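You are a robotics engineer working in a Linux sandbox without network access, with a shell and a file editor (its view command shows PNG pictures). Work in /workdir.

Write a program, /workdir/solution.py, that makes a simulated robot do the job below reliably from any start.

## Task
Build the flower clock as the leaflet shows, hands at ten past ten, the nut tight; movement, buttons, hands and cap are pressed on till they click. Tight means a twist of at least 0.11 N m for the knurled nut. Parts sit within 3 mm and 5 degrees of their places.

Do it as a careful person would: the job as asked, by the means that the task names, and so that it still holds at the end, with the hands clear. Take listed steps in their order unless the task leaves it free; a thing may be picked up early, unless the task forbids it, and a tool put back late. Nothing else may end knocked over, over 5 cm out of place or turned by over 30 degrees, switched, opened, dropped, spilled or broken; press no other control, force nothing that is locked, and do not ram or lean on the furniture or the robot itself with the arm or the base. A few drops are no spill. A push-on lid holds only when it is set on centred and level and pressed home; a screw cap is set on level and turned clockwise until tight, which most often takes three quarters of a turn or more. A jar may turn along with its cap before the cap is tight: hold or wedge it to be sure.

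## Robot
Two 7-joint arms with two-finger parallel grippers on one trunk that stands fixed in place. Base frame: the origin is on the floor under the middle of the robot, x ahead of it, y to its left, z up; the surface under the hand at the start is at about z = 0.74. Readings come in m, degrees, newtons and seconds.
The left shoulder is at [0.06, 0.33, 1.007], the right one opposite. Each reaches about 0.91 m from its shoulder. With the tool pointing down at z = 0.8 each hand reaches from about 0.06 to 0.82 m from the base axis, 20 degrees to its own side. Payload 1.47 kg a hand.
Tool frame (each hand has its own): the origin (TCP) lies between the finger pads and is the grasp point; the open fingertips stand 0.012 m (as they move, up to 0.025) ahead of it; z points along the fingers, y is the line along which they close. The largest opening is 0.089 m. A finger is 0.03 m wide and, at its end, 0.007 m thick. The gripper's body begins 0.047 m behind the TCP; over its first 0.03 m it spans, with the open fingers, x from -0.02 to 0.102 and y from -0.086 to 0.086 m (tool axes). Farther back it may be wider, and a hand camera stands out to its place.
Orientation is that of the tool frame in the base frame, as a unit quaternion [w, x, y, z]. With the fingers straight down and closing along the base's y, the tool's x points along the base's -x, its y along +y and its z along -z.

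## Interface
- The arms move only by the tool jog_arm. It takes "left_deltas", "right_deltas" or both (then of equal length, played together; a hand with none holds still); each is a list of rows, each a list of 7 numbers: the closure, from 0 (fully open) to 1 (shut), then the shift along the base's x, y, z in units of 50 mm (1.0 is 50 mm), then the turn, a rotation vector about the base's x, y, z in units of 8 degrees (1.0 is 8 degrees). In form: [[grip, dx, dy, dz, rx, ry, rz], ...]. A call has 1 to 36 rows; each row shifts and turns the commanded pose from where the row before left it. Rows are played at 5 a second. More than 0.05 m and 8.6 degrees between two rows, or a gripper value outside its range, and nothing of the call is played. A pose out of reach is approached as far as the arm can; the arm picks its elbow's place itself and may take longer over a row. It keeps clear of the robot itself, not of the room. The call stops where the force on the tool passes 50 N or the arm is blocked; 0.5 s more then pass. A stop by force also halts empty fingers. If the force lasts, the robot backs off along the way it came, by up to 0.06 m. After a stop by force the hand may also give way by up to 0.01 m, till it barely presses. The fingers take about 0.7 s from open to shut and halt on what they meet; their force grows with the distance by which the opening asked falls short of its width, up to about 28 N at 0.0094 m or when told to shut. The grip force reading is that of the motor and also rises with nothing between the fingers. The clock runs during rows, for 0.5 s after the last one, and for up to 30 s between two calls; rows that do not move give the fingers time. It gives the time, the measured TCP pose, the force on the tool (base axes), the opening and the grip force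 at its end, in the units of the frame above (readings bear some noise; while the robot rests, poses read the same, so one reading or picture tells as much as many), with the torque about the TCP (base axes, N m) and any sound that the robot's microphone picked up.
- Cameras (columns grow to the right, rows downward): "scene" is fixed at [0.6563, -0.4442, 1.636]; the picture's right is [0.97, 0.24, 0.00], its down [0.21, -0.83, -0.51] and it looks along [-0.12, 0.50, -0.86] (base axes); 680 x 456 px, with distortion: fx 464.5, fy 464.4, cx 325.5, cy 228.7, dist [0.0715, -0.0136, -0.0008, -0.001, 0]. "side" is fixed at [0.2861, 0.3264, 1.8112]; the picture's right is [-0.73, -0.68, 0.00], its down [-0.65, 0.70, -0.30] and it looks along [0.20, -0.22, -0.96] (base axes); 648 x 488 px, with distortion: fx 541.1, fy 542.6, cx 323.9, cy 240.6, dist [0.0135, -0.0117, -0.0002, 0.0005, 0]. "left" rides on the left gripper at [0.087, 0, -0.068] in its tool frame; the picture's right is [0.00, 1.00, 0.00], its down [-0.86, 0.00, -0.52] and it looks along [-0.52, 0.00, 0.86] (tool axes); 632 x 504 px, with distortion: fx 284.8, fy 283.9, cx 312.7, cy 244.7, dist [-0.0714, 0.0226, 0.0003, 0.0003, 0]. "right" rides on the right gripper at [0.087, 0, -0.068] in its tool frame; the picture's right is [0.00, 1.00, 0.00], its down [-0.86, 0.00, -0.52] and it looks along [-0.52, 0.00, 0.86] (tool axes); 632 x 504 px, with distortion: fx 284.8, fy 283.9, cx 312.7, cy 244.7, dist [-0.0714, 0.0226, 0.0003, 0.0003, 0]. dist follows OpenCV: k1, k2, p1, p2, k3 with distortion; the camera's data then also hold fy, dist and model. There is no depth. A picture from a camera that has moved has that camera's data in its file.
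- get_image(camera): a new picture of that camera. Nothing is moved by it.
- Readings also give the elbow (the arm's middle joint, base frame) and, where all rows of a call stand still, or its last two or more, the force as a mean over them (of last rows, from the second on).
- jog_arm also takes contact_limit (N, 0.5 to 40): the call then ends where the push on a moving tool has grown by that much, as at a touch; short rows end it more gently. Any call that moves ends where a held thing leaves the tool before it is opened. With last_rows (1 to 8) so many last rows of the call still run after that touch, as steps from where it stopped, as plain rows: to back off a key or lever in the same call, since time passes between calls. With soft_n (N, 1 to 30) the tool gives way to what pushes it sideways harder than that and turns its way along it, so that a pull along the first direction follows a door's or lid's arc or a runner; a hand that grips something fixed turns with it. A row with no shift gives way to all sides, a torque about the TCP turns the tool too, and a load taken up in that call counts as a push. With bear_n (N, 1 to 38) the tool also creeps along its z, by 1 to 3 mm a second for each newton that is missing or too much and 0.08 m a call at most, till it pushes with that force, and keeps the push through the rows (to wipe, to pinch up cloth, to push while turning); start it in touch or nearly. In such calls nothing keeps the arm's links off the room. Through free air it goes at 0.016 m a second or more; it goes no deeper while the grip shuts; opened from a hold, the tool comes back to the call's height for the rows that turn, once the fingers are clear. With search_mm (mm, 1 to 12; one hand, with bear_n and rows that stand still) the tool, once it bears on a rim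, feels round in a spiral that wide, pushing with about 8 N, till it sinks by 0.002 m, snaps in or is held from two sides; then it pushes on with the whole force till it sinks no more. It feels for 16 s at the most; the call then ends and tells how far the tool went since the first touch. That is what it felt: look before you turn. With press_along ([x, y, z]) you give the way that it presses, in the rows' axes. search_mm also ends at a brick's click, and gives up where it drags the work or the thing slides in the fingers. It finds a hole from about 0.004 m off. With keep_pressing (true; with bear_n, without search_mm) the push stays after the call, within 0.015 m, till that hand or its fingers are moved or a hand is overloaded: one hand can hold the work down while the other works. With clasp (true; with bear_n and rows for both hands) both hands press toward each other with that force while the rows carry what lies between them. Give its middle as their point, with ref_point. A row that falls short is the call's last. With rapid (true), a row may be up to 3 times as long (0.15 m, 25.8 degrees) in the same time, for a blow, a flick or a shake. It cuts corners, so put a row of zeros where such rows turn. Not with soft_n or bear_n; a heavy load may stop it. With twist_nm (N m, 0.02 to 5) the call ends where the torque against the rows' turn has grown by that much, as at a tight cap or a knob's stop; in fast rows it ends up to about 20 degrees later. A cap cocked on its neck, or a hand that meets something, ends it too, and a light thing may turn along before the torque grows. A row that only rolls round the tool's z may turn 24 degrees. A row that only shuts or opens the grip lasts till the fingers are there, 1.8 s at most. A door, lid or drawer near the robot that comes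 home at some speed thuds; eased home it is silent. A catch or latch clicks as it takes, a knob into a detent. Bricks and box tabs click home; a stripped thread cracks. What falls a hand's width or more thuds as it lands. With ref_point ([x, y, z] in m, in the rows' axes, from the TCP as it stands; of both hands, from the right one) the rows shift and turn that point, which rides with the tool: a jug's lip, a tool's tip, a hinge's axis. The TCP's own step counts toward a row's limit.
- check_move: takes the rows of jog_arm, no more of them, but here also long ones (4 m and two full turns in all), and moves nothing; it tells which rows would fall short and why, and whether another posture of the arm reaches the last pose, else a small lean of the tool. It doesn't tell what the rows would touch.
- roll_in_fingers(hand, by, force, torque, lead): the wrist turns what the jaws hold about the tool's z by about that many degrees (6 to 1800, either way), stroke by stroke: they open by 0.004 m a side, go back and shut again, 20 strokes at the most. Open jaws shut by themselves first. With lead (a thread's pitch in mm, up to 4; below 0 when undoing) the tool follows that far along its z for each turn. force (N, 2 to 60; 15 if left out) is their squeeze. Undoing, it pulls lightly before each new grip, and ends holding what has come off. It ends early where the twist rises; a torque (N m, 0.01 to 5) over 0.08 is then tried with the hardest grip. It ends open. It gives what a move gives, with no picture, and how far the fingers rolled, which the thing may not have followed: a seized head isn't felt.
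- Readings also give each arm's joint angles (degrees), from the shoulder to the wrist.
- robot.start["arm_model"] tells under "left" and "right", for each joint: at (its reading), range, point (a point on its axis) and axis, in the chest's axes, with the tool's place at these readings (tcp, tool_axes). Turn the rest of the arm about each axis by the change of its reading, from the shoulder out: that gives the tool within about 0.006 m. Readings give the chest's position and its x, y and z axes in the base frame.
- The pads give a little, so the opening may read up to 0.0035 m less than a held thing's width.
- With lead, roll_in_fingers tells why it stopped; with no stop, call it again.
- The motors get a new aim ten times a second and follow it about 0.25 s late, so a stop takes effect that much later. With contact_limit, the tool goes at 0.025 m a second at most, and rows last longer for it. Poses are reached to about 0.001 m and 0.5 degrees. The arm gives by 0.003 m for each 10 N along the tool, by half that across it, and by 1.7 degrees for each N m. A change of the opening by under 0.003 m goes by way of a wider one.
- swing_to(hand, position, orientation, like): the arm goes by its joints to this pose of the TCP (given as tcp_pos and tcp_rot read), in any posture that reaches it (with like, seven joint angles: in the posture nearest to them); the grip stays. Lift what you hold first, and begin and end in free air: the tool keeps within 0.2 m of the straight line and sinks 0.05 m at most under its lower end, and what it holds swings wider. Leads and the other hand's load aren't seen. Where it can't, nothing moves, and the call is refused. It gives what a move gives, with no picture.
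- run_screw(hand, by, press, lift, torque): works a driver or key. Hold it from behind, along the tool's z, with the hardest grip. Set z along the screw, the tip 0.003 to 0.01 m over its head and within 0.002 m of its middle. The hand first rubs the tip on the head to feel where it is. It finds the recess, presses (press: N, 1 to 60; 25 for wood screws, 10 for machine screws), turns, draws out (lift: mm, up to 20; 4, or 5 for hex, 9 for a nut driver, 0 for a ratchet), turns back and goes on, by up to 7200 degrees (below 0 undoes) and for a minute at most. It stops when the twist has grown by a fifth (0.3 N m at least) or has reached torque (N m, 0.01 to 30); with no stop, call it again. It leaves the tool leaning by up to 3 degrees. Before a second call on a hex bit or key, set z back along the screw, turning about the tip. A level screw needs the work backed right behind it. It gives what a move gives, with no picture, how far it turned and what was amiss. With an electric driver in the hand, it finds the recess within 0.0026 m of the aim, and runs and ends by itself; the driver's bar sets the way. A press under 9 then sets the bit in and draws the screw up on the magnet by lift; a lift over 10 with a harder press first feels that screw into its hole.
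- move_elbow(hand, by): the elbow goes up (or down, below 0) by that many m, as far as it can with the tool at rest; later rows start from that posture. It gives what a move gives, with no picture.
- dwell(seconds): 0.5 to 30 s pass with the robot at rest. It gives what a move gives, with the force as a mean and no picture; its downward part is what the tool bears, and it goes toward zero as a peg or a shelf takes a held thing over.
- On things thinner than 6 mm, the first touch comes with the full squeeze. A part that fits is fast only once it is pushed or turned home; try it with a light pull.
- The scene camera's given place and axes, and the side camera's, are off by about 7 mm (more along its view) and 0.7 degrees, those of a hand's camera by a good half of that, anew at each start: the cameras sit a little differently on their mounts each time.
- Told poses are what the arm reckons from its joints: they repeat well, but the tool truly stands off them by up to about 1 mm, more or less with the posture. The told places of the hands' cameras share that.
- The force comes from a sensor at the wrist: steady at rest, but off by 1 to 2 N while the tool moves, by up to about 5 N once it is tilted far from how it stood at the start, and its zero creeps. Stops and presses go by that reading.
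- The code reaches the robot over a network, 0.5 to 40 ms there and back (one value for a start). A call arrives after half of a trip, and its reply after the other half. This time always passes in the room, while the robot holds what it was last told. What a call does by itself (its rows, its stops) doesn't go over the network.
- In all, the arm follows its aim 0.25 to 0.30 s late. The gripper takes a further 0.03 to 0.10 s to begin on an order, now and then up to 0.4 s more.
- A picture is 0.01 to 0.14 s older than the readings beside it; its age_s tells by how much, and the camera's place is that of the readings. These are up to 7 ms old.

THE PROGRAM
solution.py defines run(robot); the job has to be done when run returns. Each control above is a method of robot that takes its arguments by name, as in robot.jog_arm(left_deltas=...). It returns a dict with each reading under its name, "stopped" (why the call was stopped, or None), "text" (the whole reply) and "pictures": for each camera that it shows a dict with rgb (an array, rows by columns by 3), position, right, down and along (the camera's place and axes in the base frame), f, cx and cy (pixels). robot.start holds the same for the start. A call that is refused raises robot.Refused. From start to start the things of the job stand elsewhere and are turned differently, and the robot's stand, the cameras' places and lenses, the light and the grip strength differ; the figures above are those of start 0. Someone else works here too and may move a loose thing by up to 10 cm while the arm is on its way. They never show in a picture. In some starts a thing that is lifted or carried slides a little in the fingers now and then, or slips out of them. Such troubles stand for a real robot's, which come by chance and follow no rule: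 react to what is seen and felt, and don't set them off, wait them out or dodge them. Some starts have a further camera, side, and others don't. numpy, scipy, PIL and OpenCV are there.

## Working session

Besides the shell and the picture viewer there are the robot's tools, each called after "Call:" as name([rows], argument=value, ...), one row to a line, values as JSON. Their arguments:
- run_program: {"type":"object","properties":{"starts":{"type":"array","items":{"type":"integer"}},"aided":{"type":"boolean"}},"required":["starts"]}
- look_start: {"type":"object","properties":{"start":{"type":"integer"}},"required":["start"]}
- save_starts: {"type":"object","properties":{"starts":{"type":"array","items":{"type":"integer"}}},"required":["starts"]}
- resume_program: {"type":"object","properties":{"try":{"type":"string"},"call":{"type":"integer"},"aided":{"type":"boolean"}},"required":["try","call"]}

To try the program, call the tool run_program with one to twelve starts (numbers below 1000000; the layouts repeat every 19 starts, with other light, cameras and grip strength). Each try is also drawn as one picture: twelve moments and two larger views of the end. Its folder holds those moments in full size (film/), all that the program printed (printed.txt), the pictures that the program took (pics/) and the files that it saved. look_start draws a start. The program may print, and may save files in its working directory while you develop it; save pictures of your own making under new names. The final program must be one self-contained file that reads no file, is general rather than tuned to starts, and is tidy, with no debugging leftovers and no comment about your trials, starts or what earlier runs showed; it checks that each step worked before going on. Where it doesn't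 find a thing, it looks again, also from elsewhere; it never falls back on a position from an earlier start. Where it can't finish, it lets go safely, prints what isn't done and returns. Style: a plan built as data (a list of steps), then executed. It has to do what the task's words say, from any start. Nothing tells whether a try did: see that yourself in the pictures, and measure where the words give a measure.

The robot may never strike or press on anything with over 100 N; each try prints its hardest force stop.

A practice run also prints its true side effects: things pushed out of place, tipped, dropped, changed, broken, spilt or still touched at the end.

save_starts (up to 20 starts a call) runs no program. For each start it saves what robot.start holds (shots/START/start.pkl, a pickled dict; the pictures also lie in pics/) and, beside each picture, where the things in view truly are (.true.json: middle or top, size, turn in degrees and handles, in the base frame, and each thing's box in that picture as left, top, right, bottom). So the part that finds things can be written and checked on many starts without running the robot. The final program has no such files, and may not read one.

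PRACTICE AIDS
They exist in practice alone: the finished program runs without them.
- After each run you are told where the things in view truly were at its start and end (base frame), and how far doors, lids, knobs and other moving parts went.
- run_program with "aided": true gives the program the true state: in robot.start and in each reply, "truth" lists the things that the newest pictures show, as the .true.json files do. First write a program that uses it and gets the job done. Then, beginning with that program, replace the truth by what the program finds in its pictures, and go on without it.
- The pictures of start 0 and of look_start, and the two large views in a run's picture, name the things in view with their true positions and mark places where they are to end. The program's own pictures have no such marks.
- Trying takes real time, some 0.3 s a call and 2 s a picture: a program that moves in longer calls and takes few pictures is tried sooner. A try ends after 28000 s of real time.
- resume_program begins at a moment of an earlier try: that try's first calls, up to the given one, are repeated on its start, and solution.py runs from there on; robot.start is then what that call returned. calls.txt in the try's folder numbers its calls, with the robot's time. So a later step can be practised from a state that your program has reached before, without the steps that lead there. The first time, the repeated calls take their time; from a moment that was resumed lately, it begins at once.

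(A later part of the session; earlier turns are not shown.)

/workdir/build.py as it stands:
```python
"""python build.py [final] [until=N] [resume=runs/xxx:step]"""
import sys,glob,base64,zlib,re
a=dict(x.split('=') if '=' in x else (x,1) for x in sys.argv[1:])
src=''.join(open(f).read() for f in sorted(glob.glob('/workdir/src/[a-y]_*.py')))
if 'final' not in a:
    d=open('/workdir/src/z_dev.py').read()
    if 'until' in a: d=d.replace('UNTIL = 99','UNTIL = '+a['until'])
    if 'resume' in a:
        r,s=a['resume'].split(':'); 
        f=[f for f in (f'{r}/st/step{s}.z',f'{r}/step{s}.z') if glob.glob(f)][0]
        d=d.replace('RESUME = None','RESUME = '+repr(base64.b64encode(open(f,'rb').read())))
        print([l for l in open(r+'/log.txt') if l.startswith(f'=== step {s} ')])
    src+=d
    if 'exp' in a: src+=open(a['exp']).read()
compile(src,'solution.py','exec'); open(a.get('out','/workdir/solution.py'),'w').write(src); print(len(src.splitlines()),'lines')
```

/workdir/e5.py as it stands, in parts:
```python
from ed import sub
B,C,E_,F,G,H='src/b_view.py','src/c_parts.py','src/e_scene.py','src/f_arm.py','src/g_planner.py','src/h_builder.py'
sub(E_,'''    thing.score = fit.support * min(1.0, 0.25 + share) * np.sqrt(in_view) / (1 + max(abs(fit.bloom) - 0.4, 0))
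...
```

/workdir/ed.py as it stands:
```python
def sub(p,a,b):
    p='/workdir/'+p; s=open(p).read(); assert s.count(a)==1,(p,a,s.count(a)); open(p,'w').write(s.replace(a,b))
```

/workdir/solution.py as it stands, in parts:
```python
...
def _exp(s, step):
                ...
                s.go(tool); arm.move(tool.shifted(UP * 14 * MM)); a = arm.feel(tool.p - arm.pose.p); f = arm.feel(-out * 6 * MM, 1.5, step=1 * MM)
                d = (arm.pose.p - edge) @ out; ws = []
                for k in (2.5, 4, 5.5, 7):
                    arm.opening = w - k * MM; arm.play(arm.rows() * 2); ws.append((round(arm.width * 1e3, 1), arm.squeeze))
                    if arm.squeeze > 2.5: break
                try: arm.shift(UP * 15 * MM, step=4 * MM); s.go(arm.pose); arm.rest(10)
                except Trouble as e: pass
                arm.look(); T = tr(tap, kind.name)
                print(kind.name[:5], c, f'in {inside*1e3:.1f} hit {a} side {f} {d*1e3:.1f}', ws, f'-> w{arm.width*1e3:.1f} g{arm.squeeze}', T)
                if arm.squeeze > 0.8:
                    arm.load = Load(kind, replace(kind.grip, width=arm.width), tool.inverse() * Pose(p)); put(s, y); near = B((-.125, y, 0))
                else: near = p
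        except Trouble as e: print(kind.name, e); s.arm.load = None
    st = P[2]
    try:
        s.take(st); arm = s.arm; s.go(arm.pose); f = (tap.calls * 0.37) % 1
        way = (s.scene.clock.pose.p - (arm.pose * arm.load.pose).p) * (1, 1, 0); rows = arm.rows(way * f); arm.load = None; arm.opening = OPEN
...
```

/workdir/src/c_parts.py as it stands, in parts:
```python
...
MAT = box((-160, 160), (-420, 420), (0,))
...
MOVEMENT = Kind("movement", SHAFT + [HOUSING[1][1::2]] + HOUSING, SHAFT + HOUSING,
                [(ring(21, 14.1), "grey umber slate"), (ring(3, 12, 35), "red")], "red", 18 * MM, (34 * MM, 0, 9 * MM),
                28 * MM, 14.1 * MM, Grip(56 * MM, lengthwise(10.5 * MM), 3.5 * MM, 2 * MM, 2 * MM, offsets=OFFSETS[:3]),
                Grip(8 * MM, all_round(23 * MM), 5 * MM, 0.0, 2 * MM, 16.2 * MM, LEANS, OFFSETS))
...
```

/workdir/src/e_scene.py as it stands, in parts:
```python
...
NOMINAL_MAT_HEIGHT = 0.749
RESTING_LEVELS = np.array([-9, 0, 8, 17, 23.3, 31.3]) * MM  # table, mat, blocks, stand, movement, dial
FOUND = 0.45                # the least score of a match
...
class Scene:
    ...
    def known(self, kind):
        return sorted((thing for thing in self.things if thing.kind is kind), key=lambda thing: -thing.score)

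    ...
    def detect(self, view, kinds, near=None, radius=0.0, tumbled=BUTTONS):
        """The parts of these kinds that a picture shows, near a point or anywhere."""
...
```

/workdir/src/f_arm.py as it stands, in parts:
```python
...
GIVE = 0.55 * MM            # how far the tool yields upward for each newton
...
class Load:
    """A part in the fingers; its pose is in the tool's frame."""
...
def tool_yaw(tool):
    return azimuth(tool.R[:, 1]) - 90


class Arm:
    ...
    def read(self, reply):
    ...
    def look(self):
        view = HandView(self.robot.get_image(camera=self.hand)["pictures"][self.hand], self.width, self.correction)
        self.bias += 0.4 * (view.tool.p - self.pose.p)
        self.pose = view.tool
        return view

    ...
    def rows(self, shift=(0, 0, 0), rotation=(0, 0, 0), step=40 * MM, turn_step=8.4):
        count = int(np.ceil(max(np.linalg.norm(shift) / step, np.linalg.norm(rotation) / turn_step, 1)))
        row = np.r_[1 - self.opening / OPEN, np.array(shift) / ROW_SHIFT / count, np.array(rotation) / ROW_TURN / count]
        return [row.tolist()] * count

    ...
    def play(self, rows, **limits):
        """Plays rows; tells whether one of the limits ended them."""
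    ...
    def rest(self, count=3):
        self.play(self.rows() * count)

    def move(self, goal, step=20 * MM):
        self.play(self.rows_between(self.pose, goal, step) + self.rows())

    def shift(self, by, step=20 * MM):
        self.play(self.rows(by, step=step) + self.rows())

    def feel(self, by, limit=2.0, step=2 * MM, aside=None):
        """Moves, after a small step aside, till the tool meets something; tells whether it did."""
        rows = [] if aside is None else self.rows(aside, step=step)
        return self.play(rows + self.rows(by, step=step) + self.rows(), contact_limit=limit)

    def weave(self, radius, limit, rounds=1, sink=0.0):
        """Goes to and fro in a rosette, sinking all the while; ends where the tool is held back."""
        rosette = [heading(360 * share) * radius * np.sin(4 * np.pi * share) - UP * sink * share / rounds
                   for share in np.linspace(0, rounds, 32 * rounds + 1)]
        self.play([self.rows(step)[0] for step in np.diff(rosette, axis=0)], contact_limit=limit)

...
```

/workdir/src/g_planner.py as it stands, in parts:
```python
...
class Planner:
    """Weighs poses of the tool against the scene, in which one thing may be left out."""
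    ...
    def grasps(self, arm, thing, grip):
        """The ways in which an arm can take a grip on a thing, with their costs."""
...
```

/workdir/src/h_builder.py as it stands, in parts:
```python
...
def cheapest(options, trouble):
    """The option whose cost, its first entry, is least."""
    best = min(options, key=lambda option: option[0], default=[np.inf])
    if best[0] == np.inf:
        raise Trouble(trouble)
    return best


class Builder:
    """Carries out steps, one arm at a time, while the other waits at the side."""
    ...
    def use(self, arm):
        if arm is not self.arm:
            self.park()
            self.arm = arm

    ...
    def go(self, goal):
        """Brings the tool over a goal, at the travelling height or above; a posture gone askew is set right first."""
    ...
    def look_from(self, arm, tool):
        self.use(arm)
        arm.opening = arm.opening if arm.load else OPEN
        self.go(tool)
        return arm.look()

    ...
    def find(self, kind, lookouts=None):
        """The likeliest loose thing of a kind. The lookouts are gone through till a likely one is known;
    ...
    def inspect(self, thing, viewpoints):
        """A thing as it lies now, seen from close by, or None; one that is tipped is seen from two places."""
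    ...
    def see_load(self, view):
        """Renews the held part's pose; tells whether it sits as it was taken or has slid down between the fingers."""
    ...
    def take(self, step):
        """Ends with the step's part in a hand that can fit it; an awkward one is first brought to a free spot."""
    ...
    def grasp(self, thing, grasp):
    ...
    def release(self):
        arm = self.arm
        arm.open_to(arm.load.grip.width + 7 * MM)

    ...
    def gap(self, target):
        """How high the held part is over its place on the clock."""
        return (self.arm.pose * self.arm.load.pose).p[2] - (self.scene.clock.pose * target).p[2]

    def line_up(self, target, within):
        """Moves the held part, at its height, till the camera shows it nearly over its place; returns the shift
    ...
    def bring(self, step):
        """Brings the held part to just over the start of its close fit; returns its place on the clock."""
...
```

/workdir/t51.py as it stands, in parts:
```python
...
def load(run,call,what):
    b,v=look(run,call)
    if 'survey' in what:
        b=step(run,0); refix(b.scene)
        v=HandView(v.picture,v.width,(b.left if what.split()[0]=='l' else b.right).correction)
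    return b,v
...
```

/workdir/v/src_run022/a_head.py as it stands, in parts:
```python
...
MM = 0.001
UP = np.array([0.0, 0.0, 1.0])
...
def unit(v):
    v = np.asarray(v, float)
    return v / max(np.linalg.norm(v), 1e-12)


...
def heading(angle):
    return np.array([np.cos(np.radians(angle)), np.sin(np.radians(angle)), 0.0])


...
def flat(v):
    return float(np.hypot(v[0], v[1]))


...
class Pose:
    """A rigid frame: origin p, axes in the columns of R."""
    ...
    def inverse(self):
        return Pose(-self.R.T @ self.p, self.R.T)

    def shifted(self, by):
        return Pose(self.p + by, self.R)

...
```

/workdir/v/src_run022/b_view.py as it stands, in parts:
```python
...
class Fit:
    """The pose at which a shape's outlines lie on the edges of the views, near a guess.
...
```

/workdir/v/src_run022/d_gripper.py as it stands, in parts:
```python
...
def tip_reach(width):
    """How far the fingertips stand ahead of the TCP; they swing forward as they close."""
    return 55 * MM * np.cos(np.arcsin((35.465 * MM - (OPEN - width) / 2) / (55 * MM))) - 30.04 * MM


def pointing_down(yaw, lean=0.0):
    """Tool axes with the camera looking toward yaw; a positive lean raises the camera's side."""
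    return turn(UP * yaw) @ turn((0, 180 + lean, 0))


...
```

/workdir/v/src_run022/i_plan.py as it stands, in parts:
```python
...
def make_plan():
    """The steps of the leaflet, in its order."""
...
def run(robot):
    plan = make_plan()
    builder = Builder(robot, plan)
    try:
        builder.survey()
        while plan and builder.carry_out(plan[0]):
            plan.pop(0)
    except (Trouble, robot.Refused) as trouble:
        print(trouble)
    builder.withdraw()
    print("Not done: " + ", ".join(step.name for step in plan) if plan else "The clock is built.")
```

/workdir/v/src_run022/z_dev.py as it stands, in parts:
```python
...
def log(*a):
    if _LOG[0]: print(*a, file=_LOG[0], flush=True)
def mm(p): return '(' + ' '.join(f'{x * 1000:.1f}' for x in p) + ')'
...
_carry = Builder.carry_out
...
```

```bash
cd /workdir && for s in 0 18; do grep -E "_exp\.(weave|shift|feel)" runs/023_start$s/log.txt | head -12 | cut -c1-180; done; grep -E "^1[6-9][0-9] " runs/023_start1/log.txt | head -24| cut -c1-150; grep -n "wiggle" runs/023_start0/calls.txt | head -3; sed -n 56,58p runs/023_start0/calls.txt | cut -c1-500
```

```text
58 103s l _exp.shift 2r d(0.2 -0.1 -1.4) a0  -> (543.7 119.5 809.6) F[0.1, -0.2, 0.1] Tz0.01 w26.0 g5.8 q22,33  
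59 110s l _exp.weave 36r d(0.8 0.8 -1.4) a0 {'contact_limit': 2} -> (544.2 119.8 809.6) F[-0.5, -0.4, 0.3] Tz0.01 w26.0 g5.6 q22,33  
60 118s l _exp.weave 36r d(-0.8 -0.8 -1.4) a0 {'contact_limit': 2} -> (544.1 120.0 809.5) F[-0.2, -0.5, 0.2] Tz0.0 w26.0 g5.4 q22,33  
61 124s l _exp.weave 24r d(-0.0 -0.0 -0.9) a0 {'contact_limit': 2} -> (543.3 120.3 809.6) F[0.0, -0.1, 0.3] Tz-0.01 w26.0 g6.0 q24,34  
62 126s l _exp.feel 11r d(0.0 0.0 -18.1) a0 {'contact_limit': 2} -> (543.7 119.8 799.0) F[-0.4, 0.2, 0.5] Tz0.0 w26.0 g4.9 q23,34 stopped in row 8 (left hand): the force on the too
69 132s l _exp.shift 2r d(0.8 0.3 -0.1) a0  -> (545.0 119.8 809.5) F[-1.0, -0.5, 0.4] Tz0.0 w26.0 g6.0 q24,33  
70 140s l _exp.weave 36r d(0.8 0.8 -1.4) a0 {'contact_limit': 2} -> (545.3 120.3 809.4) F[0.1, -0.4, 0.1] Tz0.01 w26.0 g5.5 q24,32  
71 148s l _exp.weave 36r d(-0.8 -0.8 -1.4) a0 {'contact_limit': 2} -> (545.3 120.2 809.4) F[-0.2, -0.2, 0.2] Tz0.0 w26.0 g5.6 q23,32  
72 153s l _exp.weave 24r d(-0.0 -0.0 -0.9) a0 {'contact_limit': 2} -> (544.5 120.0 809.3) F[-0.3, -0.1, 0.1] Tz0.01 w26.0 g5.5 q23,32  
73 154s l _exp.feel 10r d(0.0 0.0 -17.9) a0 {'contact_limit': 2} -> (545.2 120.5 806.9) F[-0.7, -0.2, -0.1] Tz0.01 w26.0 g5.8 q23,32 stopped in row 3 (left hand): the force on the 
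80 161s l _exp.shift 2r d(-1.3 0.3 -0.9) a0  -> (544.6 120.3 808.9) F[-0.2, -0.3, 0.1] Tz0.01 w26.0 g5.8 q23,32  
81 168s l _exp.weave 36r d(0.8 0.8 -1.4) a0 {'contact_limit': 2} -> (545.7 120.7 808.8) F[0.2, -0.3, 0.1] Tz0.01 w26.0 g5.8 q23,32  
89 169s r _exp.shift 2r d(-0.2 -0.9 -5.1) a0  -> (592.5 20.0 808.2) F[0.3, -0.1, 0.2] Tz-0.01 w25.8 g7.8 q5,36  
90 177s r _exp.weave 36r d(0.8 0.8 -1.4) a0 {'contact_limit': 2} -> (593.2 20.5 807.7) F[-0.5, -0.3, 0.0] Tz-0.01 w25.8 g8.0 q5,36  
91 184s r _exp.weave 36r d(-0.8 -0.8 -1.4) a0 {'contact_limit': 2} -> (592.6 20.7 808.5) F[0.2, 0.1, 0.0] Tz-0.01 w25.8 g8.2 q5,36  
92 190s r _exp.weave 24r d(-0.0 -0.0 -0.9) a0 {'contact_limit': 2} -> (592.5 20.6 808.4) F[0.2, -0.2, -0.1] Tz-0.01 w25.8 g7.8 q5,36  
93 192s r _exp.feel 11r d(0.0 0.0 -18.4) a0 {'contact_limit': 2} -> (592.9 20.1 798.7) F[0.1, -0.3, 0.6] Tz0.0 w25.8 g7.6 q5,36 stopped in row 7 (right hand): the force on the tool
101 200s r _exp.shift 2r d(0.2 0.4 -5.3) a0  -> (594.0 20.0 808.7) F[-0.6, -0.4, 2.1] Tz-0.01 w25.5 g7.2 q5,36  
102 201s r _exp.weave 36r d(0.8 0.8 -1.4) a0 {'contact_limit': 2} -> (594.7 20.8 807.3) F[0.3, -0.3, 0.0] Tz-0.01 w25.8 g7.6 q5,36 stopped in row 5 (right hand): the force on the t
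103 202s r _exp.feel 10r d(0.0 0.0 -17.1) a0 {'contact_limit': 2} -> (594.5 20.9 807.1) F[0.2, -0.4, -0.5] Tz-0.01 w25.5 g7.7 q5,36 stopped in row 3 (right hand): the force on the 
140 251s r _exp.feel 9r d(0.2 -0.2 -14.3) a0 {'contact_limit': 2.0} -> (421.5 118.7 768.6) F[-0.1, -0.2, -0.1] Tz-0.01 w33.4 g0.0 q7,55  
141 253s r _exp.feel 8r d(6.0 0.0 0.0) a0 {'contact_limit': 1.5} -> (427.3 119.2 768.7) F[-1.4, -0.6, 0.3] Tz-0.04 w33.4 g0.1 q7,54  
146 260s r _exp.shift 5r d(0.0 0.0 15.0) a0  -> (428.1 118.5 783.6) F[-0.1, -0.4, -0.2] Tz-0.01 w19.4 g0.1 q7,54  
178 304s r _exp.feel 9r d(0.4 0.4 -14.0) a0 {'contact_limit': 2.0} -> (423.3 119.0 769.1) F[-0.1, -0.3, 0.0] Tz0.0 w33.4 g0.0 q7,55  
160 302s r _exp 2r d(0.0 0.0 0.0) a0  -> (427.3 118.3 769.2) F[-0.1, 0.8, -0.2] Tz0.0 w20.5 g0.1 q12,58  
161 304s r _exp 2r d(0.0 0.0 0.0) a0  -> (427.3 118.3 769.2) F[-0.1, 0.4, 0.0] Tz0.0 w19.1 g0.1 q12,58  
162 305s r _exp.shift 5r d(0.0 0.0 15.0) a0  -> (427.3 118.4 784.5) F[0.3, 0.5, -0.1] Tz0.01 w19.1 g0.1 q13,57  
163 307s r _exp.go.travel 5r d(0.0 0.0 56.5) a0  -> (427.7 118.3 841.6) F[0.0, 0.6, 0.0] Tz0.01 w19.1 g0.1 q14,56  
164 309s r _exp.rest 10r d(0.0 0.0 0.0) a0  -> (427.7 118.3 841.4) F[0.1, 0.7, -0.1] Tz0.01 w19.1 g0.0 q14,56  
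165 r _exp.look get_image #35
166 311s r see.look_from.go.travel 3r d(48.9 -0.1 -0.3) a0  -> (475.9 118.0 840.1) F[0.3, 0.7, -0.3] Tz0.02 w88.8 g0.0 q13,52  
167 r _exp.see.look_from.look get_image #36
168 312s r use.park.swing.travel 5r d(0.0 0.0 69.4) a0  -> (475.9 117.6 910.6) F[0.1, 0.8, -0.3] Tz0.01 w88.8 g0.0 q13,52  
169 314s r use.park.swing.swing swing_to #36  -> (339.4 -469.8 1000.0) F[-0.4, 0.7, -0.5] Tz0.01 w88.8 g0.0 q-0,0  
170 317s l inspect.look_from.go.travel 11r d(200.7 -303.7 -157.0) a11  -> (541.3 165.6 842.7) F[-0.3, -0.1, 0.3] Tz0.01 w88.8 g0.0 q25,42  
171 l take.inspect.look_from.look get_image #37
172 319s l take.grasp.go.travel 3r d(-0.1 -0.3 -1.5) a15  -> (540.5 165.5 841.8) F[-0.3, -0.1, 0.0] Tz0.0 w34.5 g0.1 q27,27  
173 320s l _exp.take.grasp.move 4r d(1.0 -0.2 -49.2) a0  -> (541.8 165.2 792.1) F[-0.4, 0.3, 0.5] Tz-0.01 w34.5 g0.0 q24,30  
174 323s l _exp.take.grasp.feel 8r d(-0.3 0.1 -13.5) a0 {'contact_limit': 2.0} -> (542.0 165.2 778.9) F[-0.6, 0.1, 0.6] Tz0.01 w34.5 g0.1 q24,30  
175 324s l _exp.take.grasp.close_on 1r d(0.0 0.0 0.0) a0  -> (542.0 165.2 778.9) F[-0.4, 0.4, 0.4] Tz0.01 w22.1 g8.0 q24,31  
176 326s l take.set_down.go.travel 7r d(-0.2 0.8 62.3) a1  -> (541.6 166.3 841.7) F[-0.3, 0.1, 0.0] Tz0.0 w22.1 g7.5 q26,26  
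177 l _exp.take.set_down.look get_image #38
178 327s l _exp.take.set_down.move 4r d(-0.4 -0.3 -42.5) a0  -> (540.7 165.6 798.9) F[-0.3, -0.1, -0.1] Tz0.0 w22.1 g7.7 q26,30  
179 330s l _exp.take.set_down.feel 10r d(0.0 0.0 -26.0) a0 {'contact_limit': 2.0} -> (541.2 165.8 778.2) F[-0.5, 0.2, 0.6] Tz0.0 w22.1 g8.3 q25,31 sto
180 331s l take.set_down.release.open_to 1r d(0.0 0.0 0.0) a0  -> (541.2 165.7 778.2) F[-0.5, 0.2, 0.4] Tz0.0 w29.2 g0.1 q25,31  
181 333s l inspect.look_from.go.travel 7r d(-0.5 0.3 64.5) a0  -> (541.1 166.2 842.5) F[-0.3, -0.2, 0.4] Tz0.0 w88.8 g0.1 q28,26  
182 l take.inspect.look_from.look get_image #39
183 334s l take.grasp.go.travel 2r d(-0.9 -0.4 -1.4) a0  -> (540.3 166.1 841.2) F[-0.4, 0.2, 0.4] Tz0.01 w33.6 g0.0 q28,27  
56 101.4 s jog_arm
57 101.4 s get_image
58 102.6 s jog_arm
```

```bash
cd /workdir && cat > e1.py <<'E'
from ed import sub
sub('src/f_arm.py','''    def weave(self, radius, limit, rounds=1, sink=0.0):
        """Goes to and fro in a rosette, sinking all the while; ends where the tool is held back."""
        rosette = [heading(360 * share) * radius * np.sin(4 * np.pi * share) - UP * sink * share / rounds
                   for share in np.linspace(0, rounds, 32 * rounds + 1)]
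''','''    def weave(self, radius, limit, petals=4, sink=0.0):
        """Goes to and fro in a rosette, sinking at each petal; ends where the tool is held back."""
        rosette = [heading(90 * k) * radius * np.sin(np.pi * k) - UP * sink * np.ceil(k)
                   for k in np.arange(8 * petals + 1) / 8]
''')
E
PYTHONPATH=. python e1.py
cat > x/x2.py <<'E'

def tr(tap, *names):
    return [(t['centre'], t['tilt']) for t in getattr(tap, 'truth', []) if any(n in t['name'] for n in names)]
def see(s, kind, near, yaw):
    v = s.look_from(s.arm, Pose(near + UP * 90 * MM, pointing_down(yaw)))
    b = Fit([v], [MAT], s.scene.board, [2 * MM, 0.1 * MM, 0.1 * MM, .01, .01, .3], reaches=(6, 4, 3, 2))
    ts = s.scene.detect(v, [kind], near, 0.06)
    return (ts[0] if ts else None), b
def put(s, y):
    arm = s.arm; B = s.scene.board
    tool = Pose(B((-.125, y, 0)), pointing_down(tool_yaw(arm.pose))); tool = tool.shifted(-tool.R @ arm.load.pose.p)
    s.go(tool); arm.move(tool.shifted(UP * 20 * MM)); arm.feel(-UP * 26 * MM); s.release()
def push(s, t, by, yaw):
    arm = s.arm; d = unit(by); tool = Pose(t.pose.p - d * (t.kind.radius + 11 * MM) + UP * tip_reach(0), pointing_down(yaw)); arm.opening = 0.0
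    s.go(tool); arm.move(tool.shifted(UP * 10 * MM)); arm.feel(-UP * 14 * MM, aside=(tool.p - arm.pose.p) * (1, 1, 0))
    arm.shift((tool.p - arm.pose.p) * (1, 1, 0) + by + d * 4 * MM, step=3 * MM); f = arm.push; end = arm.pose.p; arm.shift(-d * 2 * MM); arm.shift(UP * 8 * MM)
    return end, f
def _exp(s, step):
    tap = s.left.robot; P = make_plan(); B = s.scene.board; out = -B.R[:, 0]; yaw = B.yaw + 180
    key = {658: 0, 524: 1, 669: 28, 560: 18}[round(tr(type('T', (), {'truth': tap.start['truth']}), 'movement')[0][0][0] * 1000)]
    st = P[1] if key in (28, 18) else P[3]; kind = st.kind; y = 0.10; w = kind.grip.width
    if key in (28, 18):
        _carry(s, P[0])
        try:
            s.take(st); arm = s.arm
            for e in [(0, 0), (.9, 0), (-.9, 0)]:
                t = s.bring(st); aside = s.line_up(t, 1.2 * MM) + arm.pose.R @ np.r_[e, 0] * MM
                arm.shift(aside); g0 = s.gap(t); arm.weave(1.2 * MM, 2, 14, 0.4 * MM); g1 = s.gap(t); wv = bool(arm.stopped)
                arm.feel(-UP * (s.gap(t) + 1 * MM), 2); g2 = s.gap(t)
                s.go(arm.pose); s.see_load(arm.look())
                print('weave', e, f'{g0*1e3:.1f} {g1*1e3:.1f} {wv} end {g2*1e3:.1f} tilt {(arm.load.as_taken.inverse() * arm.load.pose).tilt:.0f}')
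        except Trouble as e: print('weave', e)
    try:
        if not s.arm.load:
            s.use(s.left); t = s.find(kind); g = cheapest(Planner(s.scene, t).grasps(s.arm, t, kind.grip), '')[1]
            t = s.inspect(t, [(0, g.tool)]); s.grasp(t, cheapest(Planner(s.scene, t).grasps(s.arm, t, kind.grip), '')[1])
        put(s, y); arm = s.arm; near = B((-.125, y, 0))
        def after(label, ws, tool, p):
            try: arm.shift(UP * 15 * MM, step=2 * MM); s.go(arm.pose); arm.rest(6)
            except Trouble as e: pass
            arm.look(); T = tr(tap, kind.name); print(label, ' '.join(ws), f'-> w{arm.width*1e3:.1f} g{arm.squeeze}', T)
            if arm.squeeze > 0.8:
                arm.load = Load(kind, replace(kind.grip, width=arm.width), tool.inverse() * Pose(p)); put(s, y); return B((-.125, y, 0))
            return p
        for press in ((0, 10, 22) if key in (0, 28) else (4, 15)):
            t, b = see(s, kind, near, yaw)
            if not t: print('lost', tr(tap, kind.name)); return False
            tool = Pose(t.pose.p + UP * tip_reach(w), pointing_down(yaw)); arm.opening = w + 4 * MM
            s.go(tool); arm.move(tool.shifted(UP * 10 * MM)); arm.feel(-UP * 14 * MM, aside=(tool.p - arm.pose.p) * (1, 1, 0))
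            arm.shift(arm.downward * GIVE * press if press else UP * 1 * MM); ws = []
            for k in (1.5, 4.6, 7.7):
                arm.opening = w - k * MM; arm.play(arm.rows() * 2); ws.append(f'{arm.width * 1e3:.1f}/{arm.squeeze}/F{arm.push}')
                if arm.width < w + 0.3 * MM and (arm.squeeze > 2.5 or arm.width < w - 1.2 * MM): break
            near = after(f'{kind.name[:5]} press {press}', ws, tool, t.pose.p)
        for c in (3, 1.5, -5):
            t, b = see(s, kind, near, yaw)
            if not t: print('lost', tr(tap, kind.name)); break
            for _ in range(3):
                inside = b.pose.inverse()(t.pose.p)[0] + .16
                if abs(inside - c * MM) < 0.7 * MM: break
                by = inside - c * MM - (4 * MM if inside > 15 * MM and c > 0 else 0)
                end, f = push(s, t, out * by, yaw + 90); near = t.pose.p + out * by
                if c < 0: break
                t2, b = see(s, kind, near, yaw)
                if not t2: break
                log('   SLID', mm(out * by), mm(t2.pose.p - t.pose.p), f, 'ahead', (t2.pose.p - end) @ out - kind.radius); t = t2
            if c < 0:
                see(s, kind, near, yaw); T = tr(tap, kind.name); see(s, kind, near, yaw + 60); print('lean', T, 'edge', mm(B((-.16, y, 0))))
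                p = np.array(T[0][0]); deep = 7.5 * MM
            else: p = t.pose.p; deep = 4.5 * MM
            if b.pose.inverse()(p)[0] + .16 > 10 * MM: print('not pushed'); break
            edge = b.pose((-.16, b.pose.inverse()(p)[1], 0))
            tool = Pose(edge + out * 18.5 * MM + UP * (tip_reach(w) - deep), pointing_down(yaw)); arm.opening = w + 8 * MM
            s.go(tool); arm.move(tool.shifted(UP * 14 * MM)); a = arm.feel(tool.p - arm.pose.p); f = arm.feel(-out * 6 * MM, 1.5, step=1 * MM)
            d = (arm.pose.p - edge) @ out; ws = []
            for k in (2.5, 5.6, 8.7):
                arm.opening = w - k * MM; arm.play(arm.rows() * 2); ws.append(f'{arm.width * 1e3:.1f}/{arm.squeeze}')
                if arm.squeeze > 2.5: break
            near = after(f'{kind.name[:5]} c{c} in {inside*1e3:.1f} hit {a} side {f} {d*1e3:.1f}', ws, tool, p)
    except Trouble as e: print(kind.name, e); s.arm.load = None
    return False
Builder.carry_out = _exp
_print = print
def print(*a, **k):
    if not str(a[0]).startswith('Not done'): _print(*a, **k)
E
python - <<'E'
import pickle
st=pickle.load(open('/workdir/shots/0/start.pkl','rb')); print([k for k in st])
E
python build.py exp=x/x2.py
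```

```text
['stopped', 'text', 'time', 'left_tcp_pos', 'left_tcp_rot', 'left_wrist_force', 'left_ft_torque', 'left_gripper_width', 'left_grasp_force', 'left_joint angles', 'left_elbow', 'right_tcp_pos', 'right_tcp_rot', 'right_wrist_force', 'right_ft_torque', 'right_gripper_width', 'right_grasp_force', 'right_joint angles', 'right_elbow', 'chest position', 'chest axes', 'pictures', 'arm_model']
2028 lines
```

```bash
cd /workdir && python - <<'E'
s=open('x/x2.py').read()
import re
a=s.index('    key = {658'); b=s.index('\n',a)
s=s[:a]+"    m = s.scene.known(MOVEMENT)[0].pose.p; key = min({(.658, -.259): 0, (.524, -.182): 1, (.669, -.035): 28, (.56, -.232): 18}.items(), key=lambda i: flat(m[:2] - i[0]))[1]"+s[b:]
open('x/x2.py','w').write(s)
E
python build.py exp=x/x2.py
```

```text
2028 lines
```

Call:
run_program(starts=[0,1,28,18], aided=true)

```text
start 0: the program ran to its end; ended at 246 s after 149 calls; force stops 0; side effects: none; picture: runs/024_start0/film.png
truly, at the start (base frame, m): rubber washer middle [0.432, 0.265, 0.758], turned -90.0 degrees; brass washer middle [0.492, 0.265, 0.758], turned -90.0 degrees; clock dial middle [0.552, 0.42, 0.774], turned -55.0 degrees; clock movement middle [0.658, -0.259, 0.774], turned -93.0 degrees; knurled nut middle [0.552, 0.265, 0.753], turned -90.0 degrees; purple flower button middle [0.674, -0.039, 0.754], turned -77.0 degrees; yellow flower button middle [0.667, -0.097, 0.754], turned 104.0 degrees; pink flower button middle [0.394, 0.033, 0.754], turned -69.0 degrees; blue flower button middle [0.567, -0.044, 0.754], turned -13.0 degrees; purple flower button middle [0.46, -0.256, 0.754], turned 133.0 degrees; yellow flower button middle [0.531, -0.297, 0.754], turned 160.0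 degrees; pink flower button middle [0.401, -0.023, 0.754], turned 151.0 degrees; blue flower button middle [0.623, -0.069, 0.754], turned -20.0 degrees; purple flower button middle [0.401, -0.199, 0.754], turned -38.0 degrees; yellow flower button middle [0.485, -0.186, 0.754], turned 83.0 degrees; pink flower button middle [0.576, -0.222, 0.754], turned -10.0 degrees
truly, at the end (base frame, m): rubber washer middle [0.432, 0.271, 0.758], turned -90.0 degrees; brass washer middle [0.426, 0.221, 0.75], turned -94.0 degrees; clock dial middle [0.552, 0.42, 0.774], turned -55.0 degrees; clock movement middle [0.658, -0.259, 0.774], turned -93.0 degrees; knurled nut middle [0.552, 0.265, 0.753], turned -90.0 degrees; purple flower button middle [0.674, -0.039, 0.754], turned -77.0 degrees; yellow flower button middle [0.667, -0.097, 0.754], turned 104.0 degrees; pink flower button middle [0.394, 0.033, 0.754], turned -69.0 degrees; blue flower button middle [0.567, -0.044, 0.754], turned -13.0 degrees; purple flower button middle [0.46, -0.256, 0.754], turned 133.0 degrees; yellow flower button middle [0.531, -0.297, 0.754], turned 160.0 degrees; pink flower button middle [0.401, -0.023, 0.754], turned 151.0 degrees; blue flower button middle [0.623, -0.069, 0.754], turned -20.0 degrees; purple flower button middle [0.401, -0.199, 0.754], turned -38.0 degrees; yellow flower button middle [0.485, -0.186, 0.754], turned 83.0 degrees; pink flower button middle [0.576, -0.222, 0.754], turned -10.0 degrees
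brass press 0 20.4/0.2/F0.7 -> w20.4 g0.0 [([0.427, 0.222, 0.75], 0)]
brass press 10 21.6/2.1/F11.1 18.9/2.5/F14.7 -> w17.6 g0.0 [([0.426, 0.223, 0.75], 0)]
brass press 22 22.5/5.5/F25.0 19.5/5.9/F26.3 -> w18.1 g0.2 [([0.424, 0.224, 0.75], 0)]
brass c3 in 5.0 hit False side True 15.1 19.5/0.0 16.4/0.1 13.7/0.1 -> w13.7 g0.0 [([0.4, 0.223, 0.75], 0)]
brass c1.5 in 1.6 hit False side True 15.5 19.5/0.0 16.8/0.2 13.7/0.1 -> w13.7 g0.0 [([0.402, 0.224, 0.75], 0)]
lean [([0.383, 0.223, 0.745], 25)] edge (393.3 220.8 749.2)
brass c-5 in 9.1 hit False side True 15.0 22.1/4.8 -> w22.1 g4.8 [([0.382, 0.223, 0.821], 25)]
sim 246s real 354s cpu 13s calls 149 pics 27

start 1: the program ran to its end; ended at 253 s after 153 calls; force stops 0; side effects: none; picture: runs/024_start1/film.png
truly, at the start (base frame, m): rubber washer middle [0.482, 0.165, 0.758], turned -90.0 degrees; brass washer middle [0.542, 0.165, 0.758], turned -90.0 degrees; clock dial middle [0.602, 0.32, 0.774], turned -55.0 degrees; clock movement middle [0.524, -0.182, 0.774], turned -62.0 degrees; knurled nut middle [0.602, 0.165, 0.753], turned -90.0 degrees; purple flower button middle [0.611, -0.122, 0.754], turned 149.0 degrees; yellow flower button middle [0.596, -0.358, 0.754], turned -14.0 degrees; pink flower button middle [0.557, -0.407, 0.751], turned 175.0 degrees; blue flower button middle [0.462, -0.048, 0.754], turned -156.0 degrees; purple flower button middle [0.412, -0.148, 0.745], turned 36.0 degrees; yellow flower button middle [0.41, -0.301, 0.745], turned 73.0 degrees; pink flower button middle [0.451, -0.307, 0.754], turned 90.0 degrees; blue flower button middle [0.503, -0.391, 0.754], turned -125.0 degrees; purple flower button middle [0.437, -0.361, 0.751], turned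 59.0 degrees; yellow flower button middle [0.548, -0.32, 0.754], turned -159.0 degrees; pink flower button middle [0.53, -0.26, 0.754], turned 110.0 degrees
truly, at the end (base frame, m): rubber washer middle [0.482, 0.165, 0.758], turned -90.0 degrees; brass washer middle [0.472, 0.121, 0.75], turned -112.0 degrees; clock dial middle [0.602, 0.32, 0.774], turned -55.0 degrees; clock movement middle [0.524, -0.182, 0.774], turned -62.0 degrees; knurled nut middle [0.602, 0.165, 0.753], turned -90.0 degrees; purple flower button middle [0.611, -0.122, 0.754], turned 149.0 degrees; yellow flower button middle [0.596, -0.358, 0.754], turned -14.0 degrees; pink flower button middle [0.557, -0.407, 0.75], turned 180.0 degrees; blue flower button middle [0.462, -0.048, 0.754], turned -156.0 degrees; purple flower button middle [0.412, -0.148, 0.745], turned 36.0 degrees; yellow flower button middle [0.41, -0.301, 0.745], turned 73.0 degrees; pink flower button middle [0.451, -0.307, 0.754], turned 90.0 degrees; blue flower button middle [0.503, -0.391, 0.754], turned -125.0 degrees; purple flower button middle [0.436, -0.361, 0.751], turned 58.0 degrees; yellow flower button middle [0.548, -0.32, 0.754], turned -159.0 degrees; pink flower button middle [0.53, -0.26, 0.754], turned 110.0 degrees
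brass press 4 21.2/0.1/F6.9 17.3/0.7/F6.8 -> w17.3 g0.0 [([0.475, 0.122, 0.75], 0)]
brass press 15 20.7/1.4/F17.8 -> w20.0 g0.1 [([0.472, 0.124, 0.75], 0)]
brass c3 in 6.2 hit False side True 14.8 20.0/0.5 16.1/0.1 13.1/0.0 -> w13.1 g0.1 [([0.45, 0.122, 0.75], 0)]
brass c1.5 in 1.6 hit False side False 13.1 20.5/1.9 20.5/15.1 -> w20.5 g14.9 [([0.443, 0.123, 0.821], 0)]
lean [([0.444, 0.12, 0.75], 0)] edge (440.8 120.5 748.7)
brass c-5 in 27.0 hit False side True 15.1 20.0/1.3 20.0/15.5 -> w20.0 g15.3 [([0.444, 0.121, 0.825], 0)]
sim 253s real 340s cpu 12s calls 153 pics 26

start 28: the program ran to its end; ended at 1780 s after 886 calls; force stops 1, the hardest at 50 N; side effects: none; picture: runs/024_start28/film.png
truly, at the start (base frame, m): rubber washer middle [0.432, 0.315, 0.758], turned -90.0 degrees; brass washer middle [0.492, 0.315, 0.758], turned -90.0 degrees; clock dial middle [0.552, 0.47, 0.774], turned -55.0 degrees; clock movement middle [0.669, -0.035, 0.774], turned -103.0 degrees; knurled nut middle [0.415, 0.195, 0.753], turned 0.0 degrees; purple flower button middle [0.469, -0.256, 0.752], turned 9.0 degrees; yellow flower button middle [0.359, -0.265, 0.745], turned 74.0 degrees; pink flower button middle [0.615, 0.027, 0.754], turned 0.0 degrees; blue flower button middle [0.549, -0.01, 0.754], turned -58.0 degrees; purple flower button middle [0.642, -0.219, 0.754], turned 133.0 degrees; yellow flower button middle [0.587, -0.174, 0.754], turned -127.0 degrees; pink flower button middle [0.402, -0.135, 0.754], turned 6.0 degrees; blue flower button middle [0.414, 0.065, 0.754], turned 115.0 degrees; purple flower button middle [0.442, -0.202, 0.754], turned 53.0 degrees; yellow flower button middle [0.418, 0.133, 0.754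], turned -148.0 degrees; pink flower button middle [0.758, -0.12, 0.745], turned -85.0 degrees
truly, at the end (base frame, m): rubber washer middle [0.428, 0.271, 0.75], turned -90.0 degrees; brass washer middle [0.492, 0.315, 0.758], turned -90.0 degrees; clock dial middle [0.552, 0.47, 0.774], turned -55.0 degrees; clock movement middle [0.516, 0.029, 0.765], turned 108.0 degrees; knurled nut middle [0.415, 0.195, 0.753], turned 0.0 degrees; purple flower button middle [0.469, -0.256, 0.752], turned 8.0 degrees; yellow flower button middle [0.359, -0.265, 0.745], turned 74.0 degrees; pink flower button middle [0.615, 0.027, 0.754], turned 0.0 degrees; blue flower button middle [0.549, -0.01, 0.754], turned -58.0 degrees; purple flower button middle [0.642, -0.219, 0.754], turned 133.0 degrees; yellow flower button middle [0.587, -0.174, 0.754], turned -127.0 degrees; pink flower button middle [0.402, -0.135, 0.754], turned 6.0 degrees; blue flower button middle [0.414, 0.065, 0.754], turned 115.0 degrees; purple flower button middle [0.442, -0.202, 0.754], turned 53.0 degrees; yellow flower button middle [0.418, 0.133, 0.754], turned -148.0 degrees; pink flower button middle [0.758, -0.12, 0.745], turned -85.0 degrees
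movement: the movement did not click
movement: the part slipped out of the fingers
movement: no movement was found
movement: no movement was found
movement: no movement was found
movement: no movement was found
movement: no movement was found
movement: no movement was found
weave (0, 0) 17.0 11.3 False end -1.3 tilt 0
weave (0.9, 0) 17.1 12.1 False end -1.9 tilt 0
weave (-0.9, 0) 17.6 11.7 False end -0.5 tilt 0
rubbe press 0 24.8/0.2/F1.6 -> w24.8 g0.0 [([0.429, 0.272, 0.75], 0)]
rubbe press 10 25.7/3.5/F11.9 -> w24.1 g0.1 [([0.428, 0.271, 0.75], 0)]
rubber washer stopped in row 1 (left hand): the force on the tool passed its limit at 50 N (the readings are from after the stop); the commanded pose is now the measured one
sim 1780s real 2002s cpu 73s calls 886 pics 297

start 18: the program ran to its end; ended at 215 s after 117 calls; force stops 0; side effects: none; picture: runs/024_start18/film.png
truly, at the start (base frame, m): rubber washer middle [0.482, 0.165, 0.758], turned -90.0 degrees; brass washer middle [0.542, 0.165, 0.758], turned -90.0 degrees; clock dial middle [0.602, 0.32, 0.774], turned -55.0 degrees; clock movement middle [0.56, -0.232, 0.774], turned -21.0 degrees; knurled nut middle [0.602, 0.165, 0.753], turned -90.0 degrees; purple flower button middle [0.658, -0.386, 0.754], turned -73.0 degrees; yellow flower button middle [0.436, -0.108, 0.751], turned -63.0 degrees; pink flower button middle [0.527, -0.152, 0.754], turned -116.0 degrees; blue flower button middle [0.4, -0.315, 0.745], turned 116.0 degrees; purple flower button middle [0.663, -0.209, 0.754], turned -46.0 degrees; yellow flower button middle [0.4, -0.377, 0.745], turned 54.0 degrees; pink flower button middle [0.637, -0.088, 0.754], turned -2.0 degrees; blue flower button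 middle [0.825, -0.252, 0.745], turned -15.0 degrees; purple flower button middle [0.734, -0.149, 0.754], turned -27.0 degrees; yellow flower button middle [0.778, -0.252, 0.745], turned -149.0 degrees; pink flower button middle [0.452, -0.021, 0.754], turned 143.0 degrees
truly, at the end (base frame, m): rubber washer middle [0.475, 0.118, 0.75], turned -114.0 degrees; brass washer middle [0.542, 0.165, 0.758], turned -90.0 degrees; clock dial middle [0.602, 0.32, 0.774], turned -55.0 degrees; clock movement middle [0.597, 0.019, 0.782], turned -90.0 degrees; knurled nut middle [0.602, 0.165, 0.753], turned -90.0 degrees; purple flower button middle [0.658, -0.386, 0.754], turned -73.0 degrees; yellow flower button middle [0.436, -0.108, 0.751], turned -62.0 degrees; pink flower button middle [0.527, -0.152, 0.754], turned -116.0 degrees; blue flower button middle [0.4, -0.315, 0.745], turned 116.0 degrees; purple flower button middle [0.663, -0.209, 0.754], turned -46.0 degrees; yellow flower button middle [0.4, -0.377, 0.745], turned 54.0 degrees; pink flower button middle [0.637, -0.088, 0.754], turned -2.0 degrees; blue flower button middle [0.825, -0.252, 0.745], turned -15.0 degrees; purple flower button middle [0.734, -0.149, 0.754], turned -27.0 degrees; yellow flower button middle [0.778, -0.252, 0.745], turned -149.0 degrees; pink flower button middle [0.452, -0.021, 0.754], turned 143.0 degrees
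weave (0, 0) 21.7 16.2 False end 7.1 tilt 0
weave (0.9, 0) 21.5 18.4 True end 17.9 tilt 0
weave (-0.9, 0) 17.2 14.6 True end 6.7 tilt 0
rubbe press 4 23.9/1.3/F3.5 -> w23.6 g0.0 [([0.478, 0.12, 0.75], 0)]
rubbe press 15 23.6/1.1/F11.1 -> w23.9 g2.1 [([0.477, 0.119, 0.816], 0)]
rubber washer the part slipped out of the fingers
sim 215s real 298s cpu 16s calls 117 pics 28
```

```bash
cd /workdir; X="gap" W=165 ./L 024_start28 "=== step 0" 0 62 | grep -v "^ plan"; grep -h SLID runs/024_start[01]/log.txt | cut -c1-120
```

```text
   SLID (-24.1 0.1 0.0) (-19.9 -0.8 0.0) 2.6 ahead 0.0027458718212575277
   SLID (-8.3 0.0 0.0) (-6.1 -0.7 -0.0) 2.6 ahead 0.005603764704029537
   SLID (-2.0 0.0 0.0) (-1.0 0.1 0.0) 0.0 ahead 0.006753657099777478
   SLID (-6.2 0.0 0.0) (-5.8 0.3 0.0) 0.1 ahead 0.006693962285249513
   SLID (-22.4 -0.0 -0.0) (-18.3 -0.3 -0.0) 2.5 ahead 0.0036663494990035305
   SLID (-8.4 -0.0 -0.0) (-7.3 -0.9 0.0) 2.4 ahead 0.006377178346900367
   SLID (-3.2 -0.0 -0.0) (-2.9 -0.3 -0.0) 0.4 ahead 0.006683369028716985
   SLID (-8.4 -0.0 -0.0) (-6.6 -0.1 -0.0) 2.5 ahead 0.00554461030741487
   SLID (-1.9 -0.0 -0.0) (-1.7 -0.2 0.0) 0.0 ahead 0.006766679271199415
```

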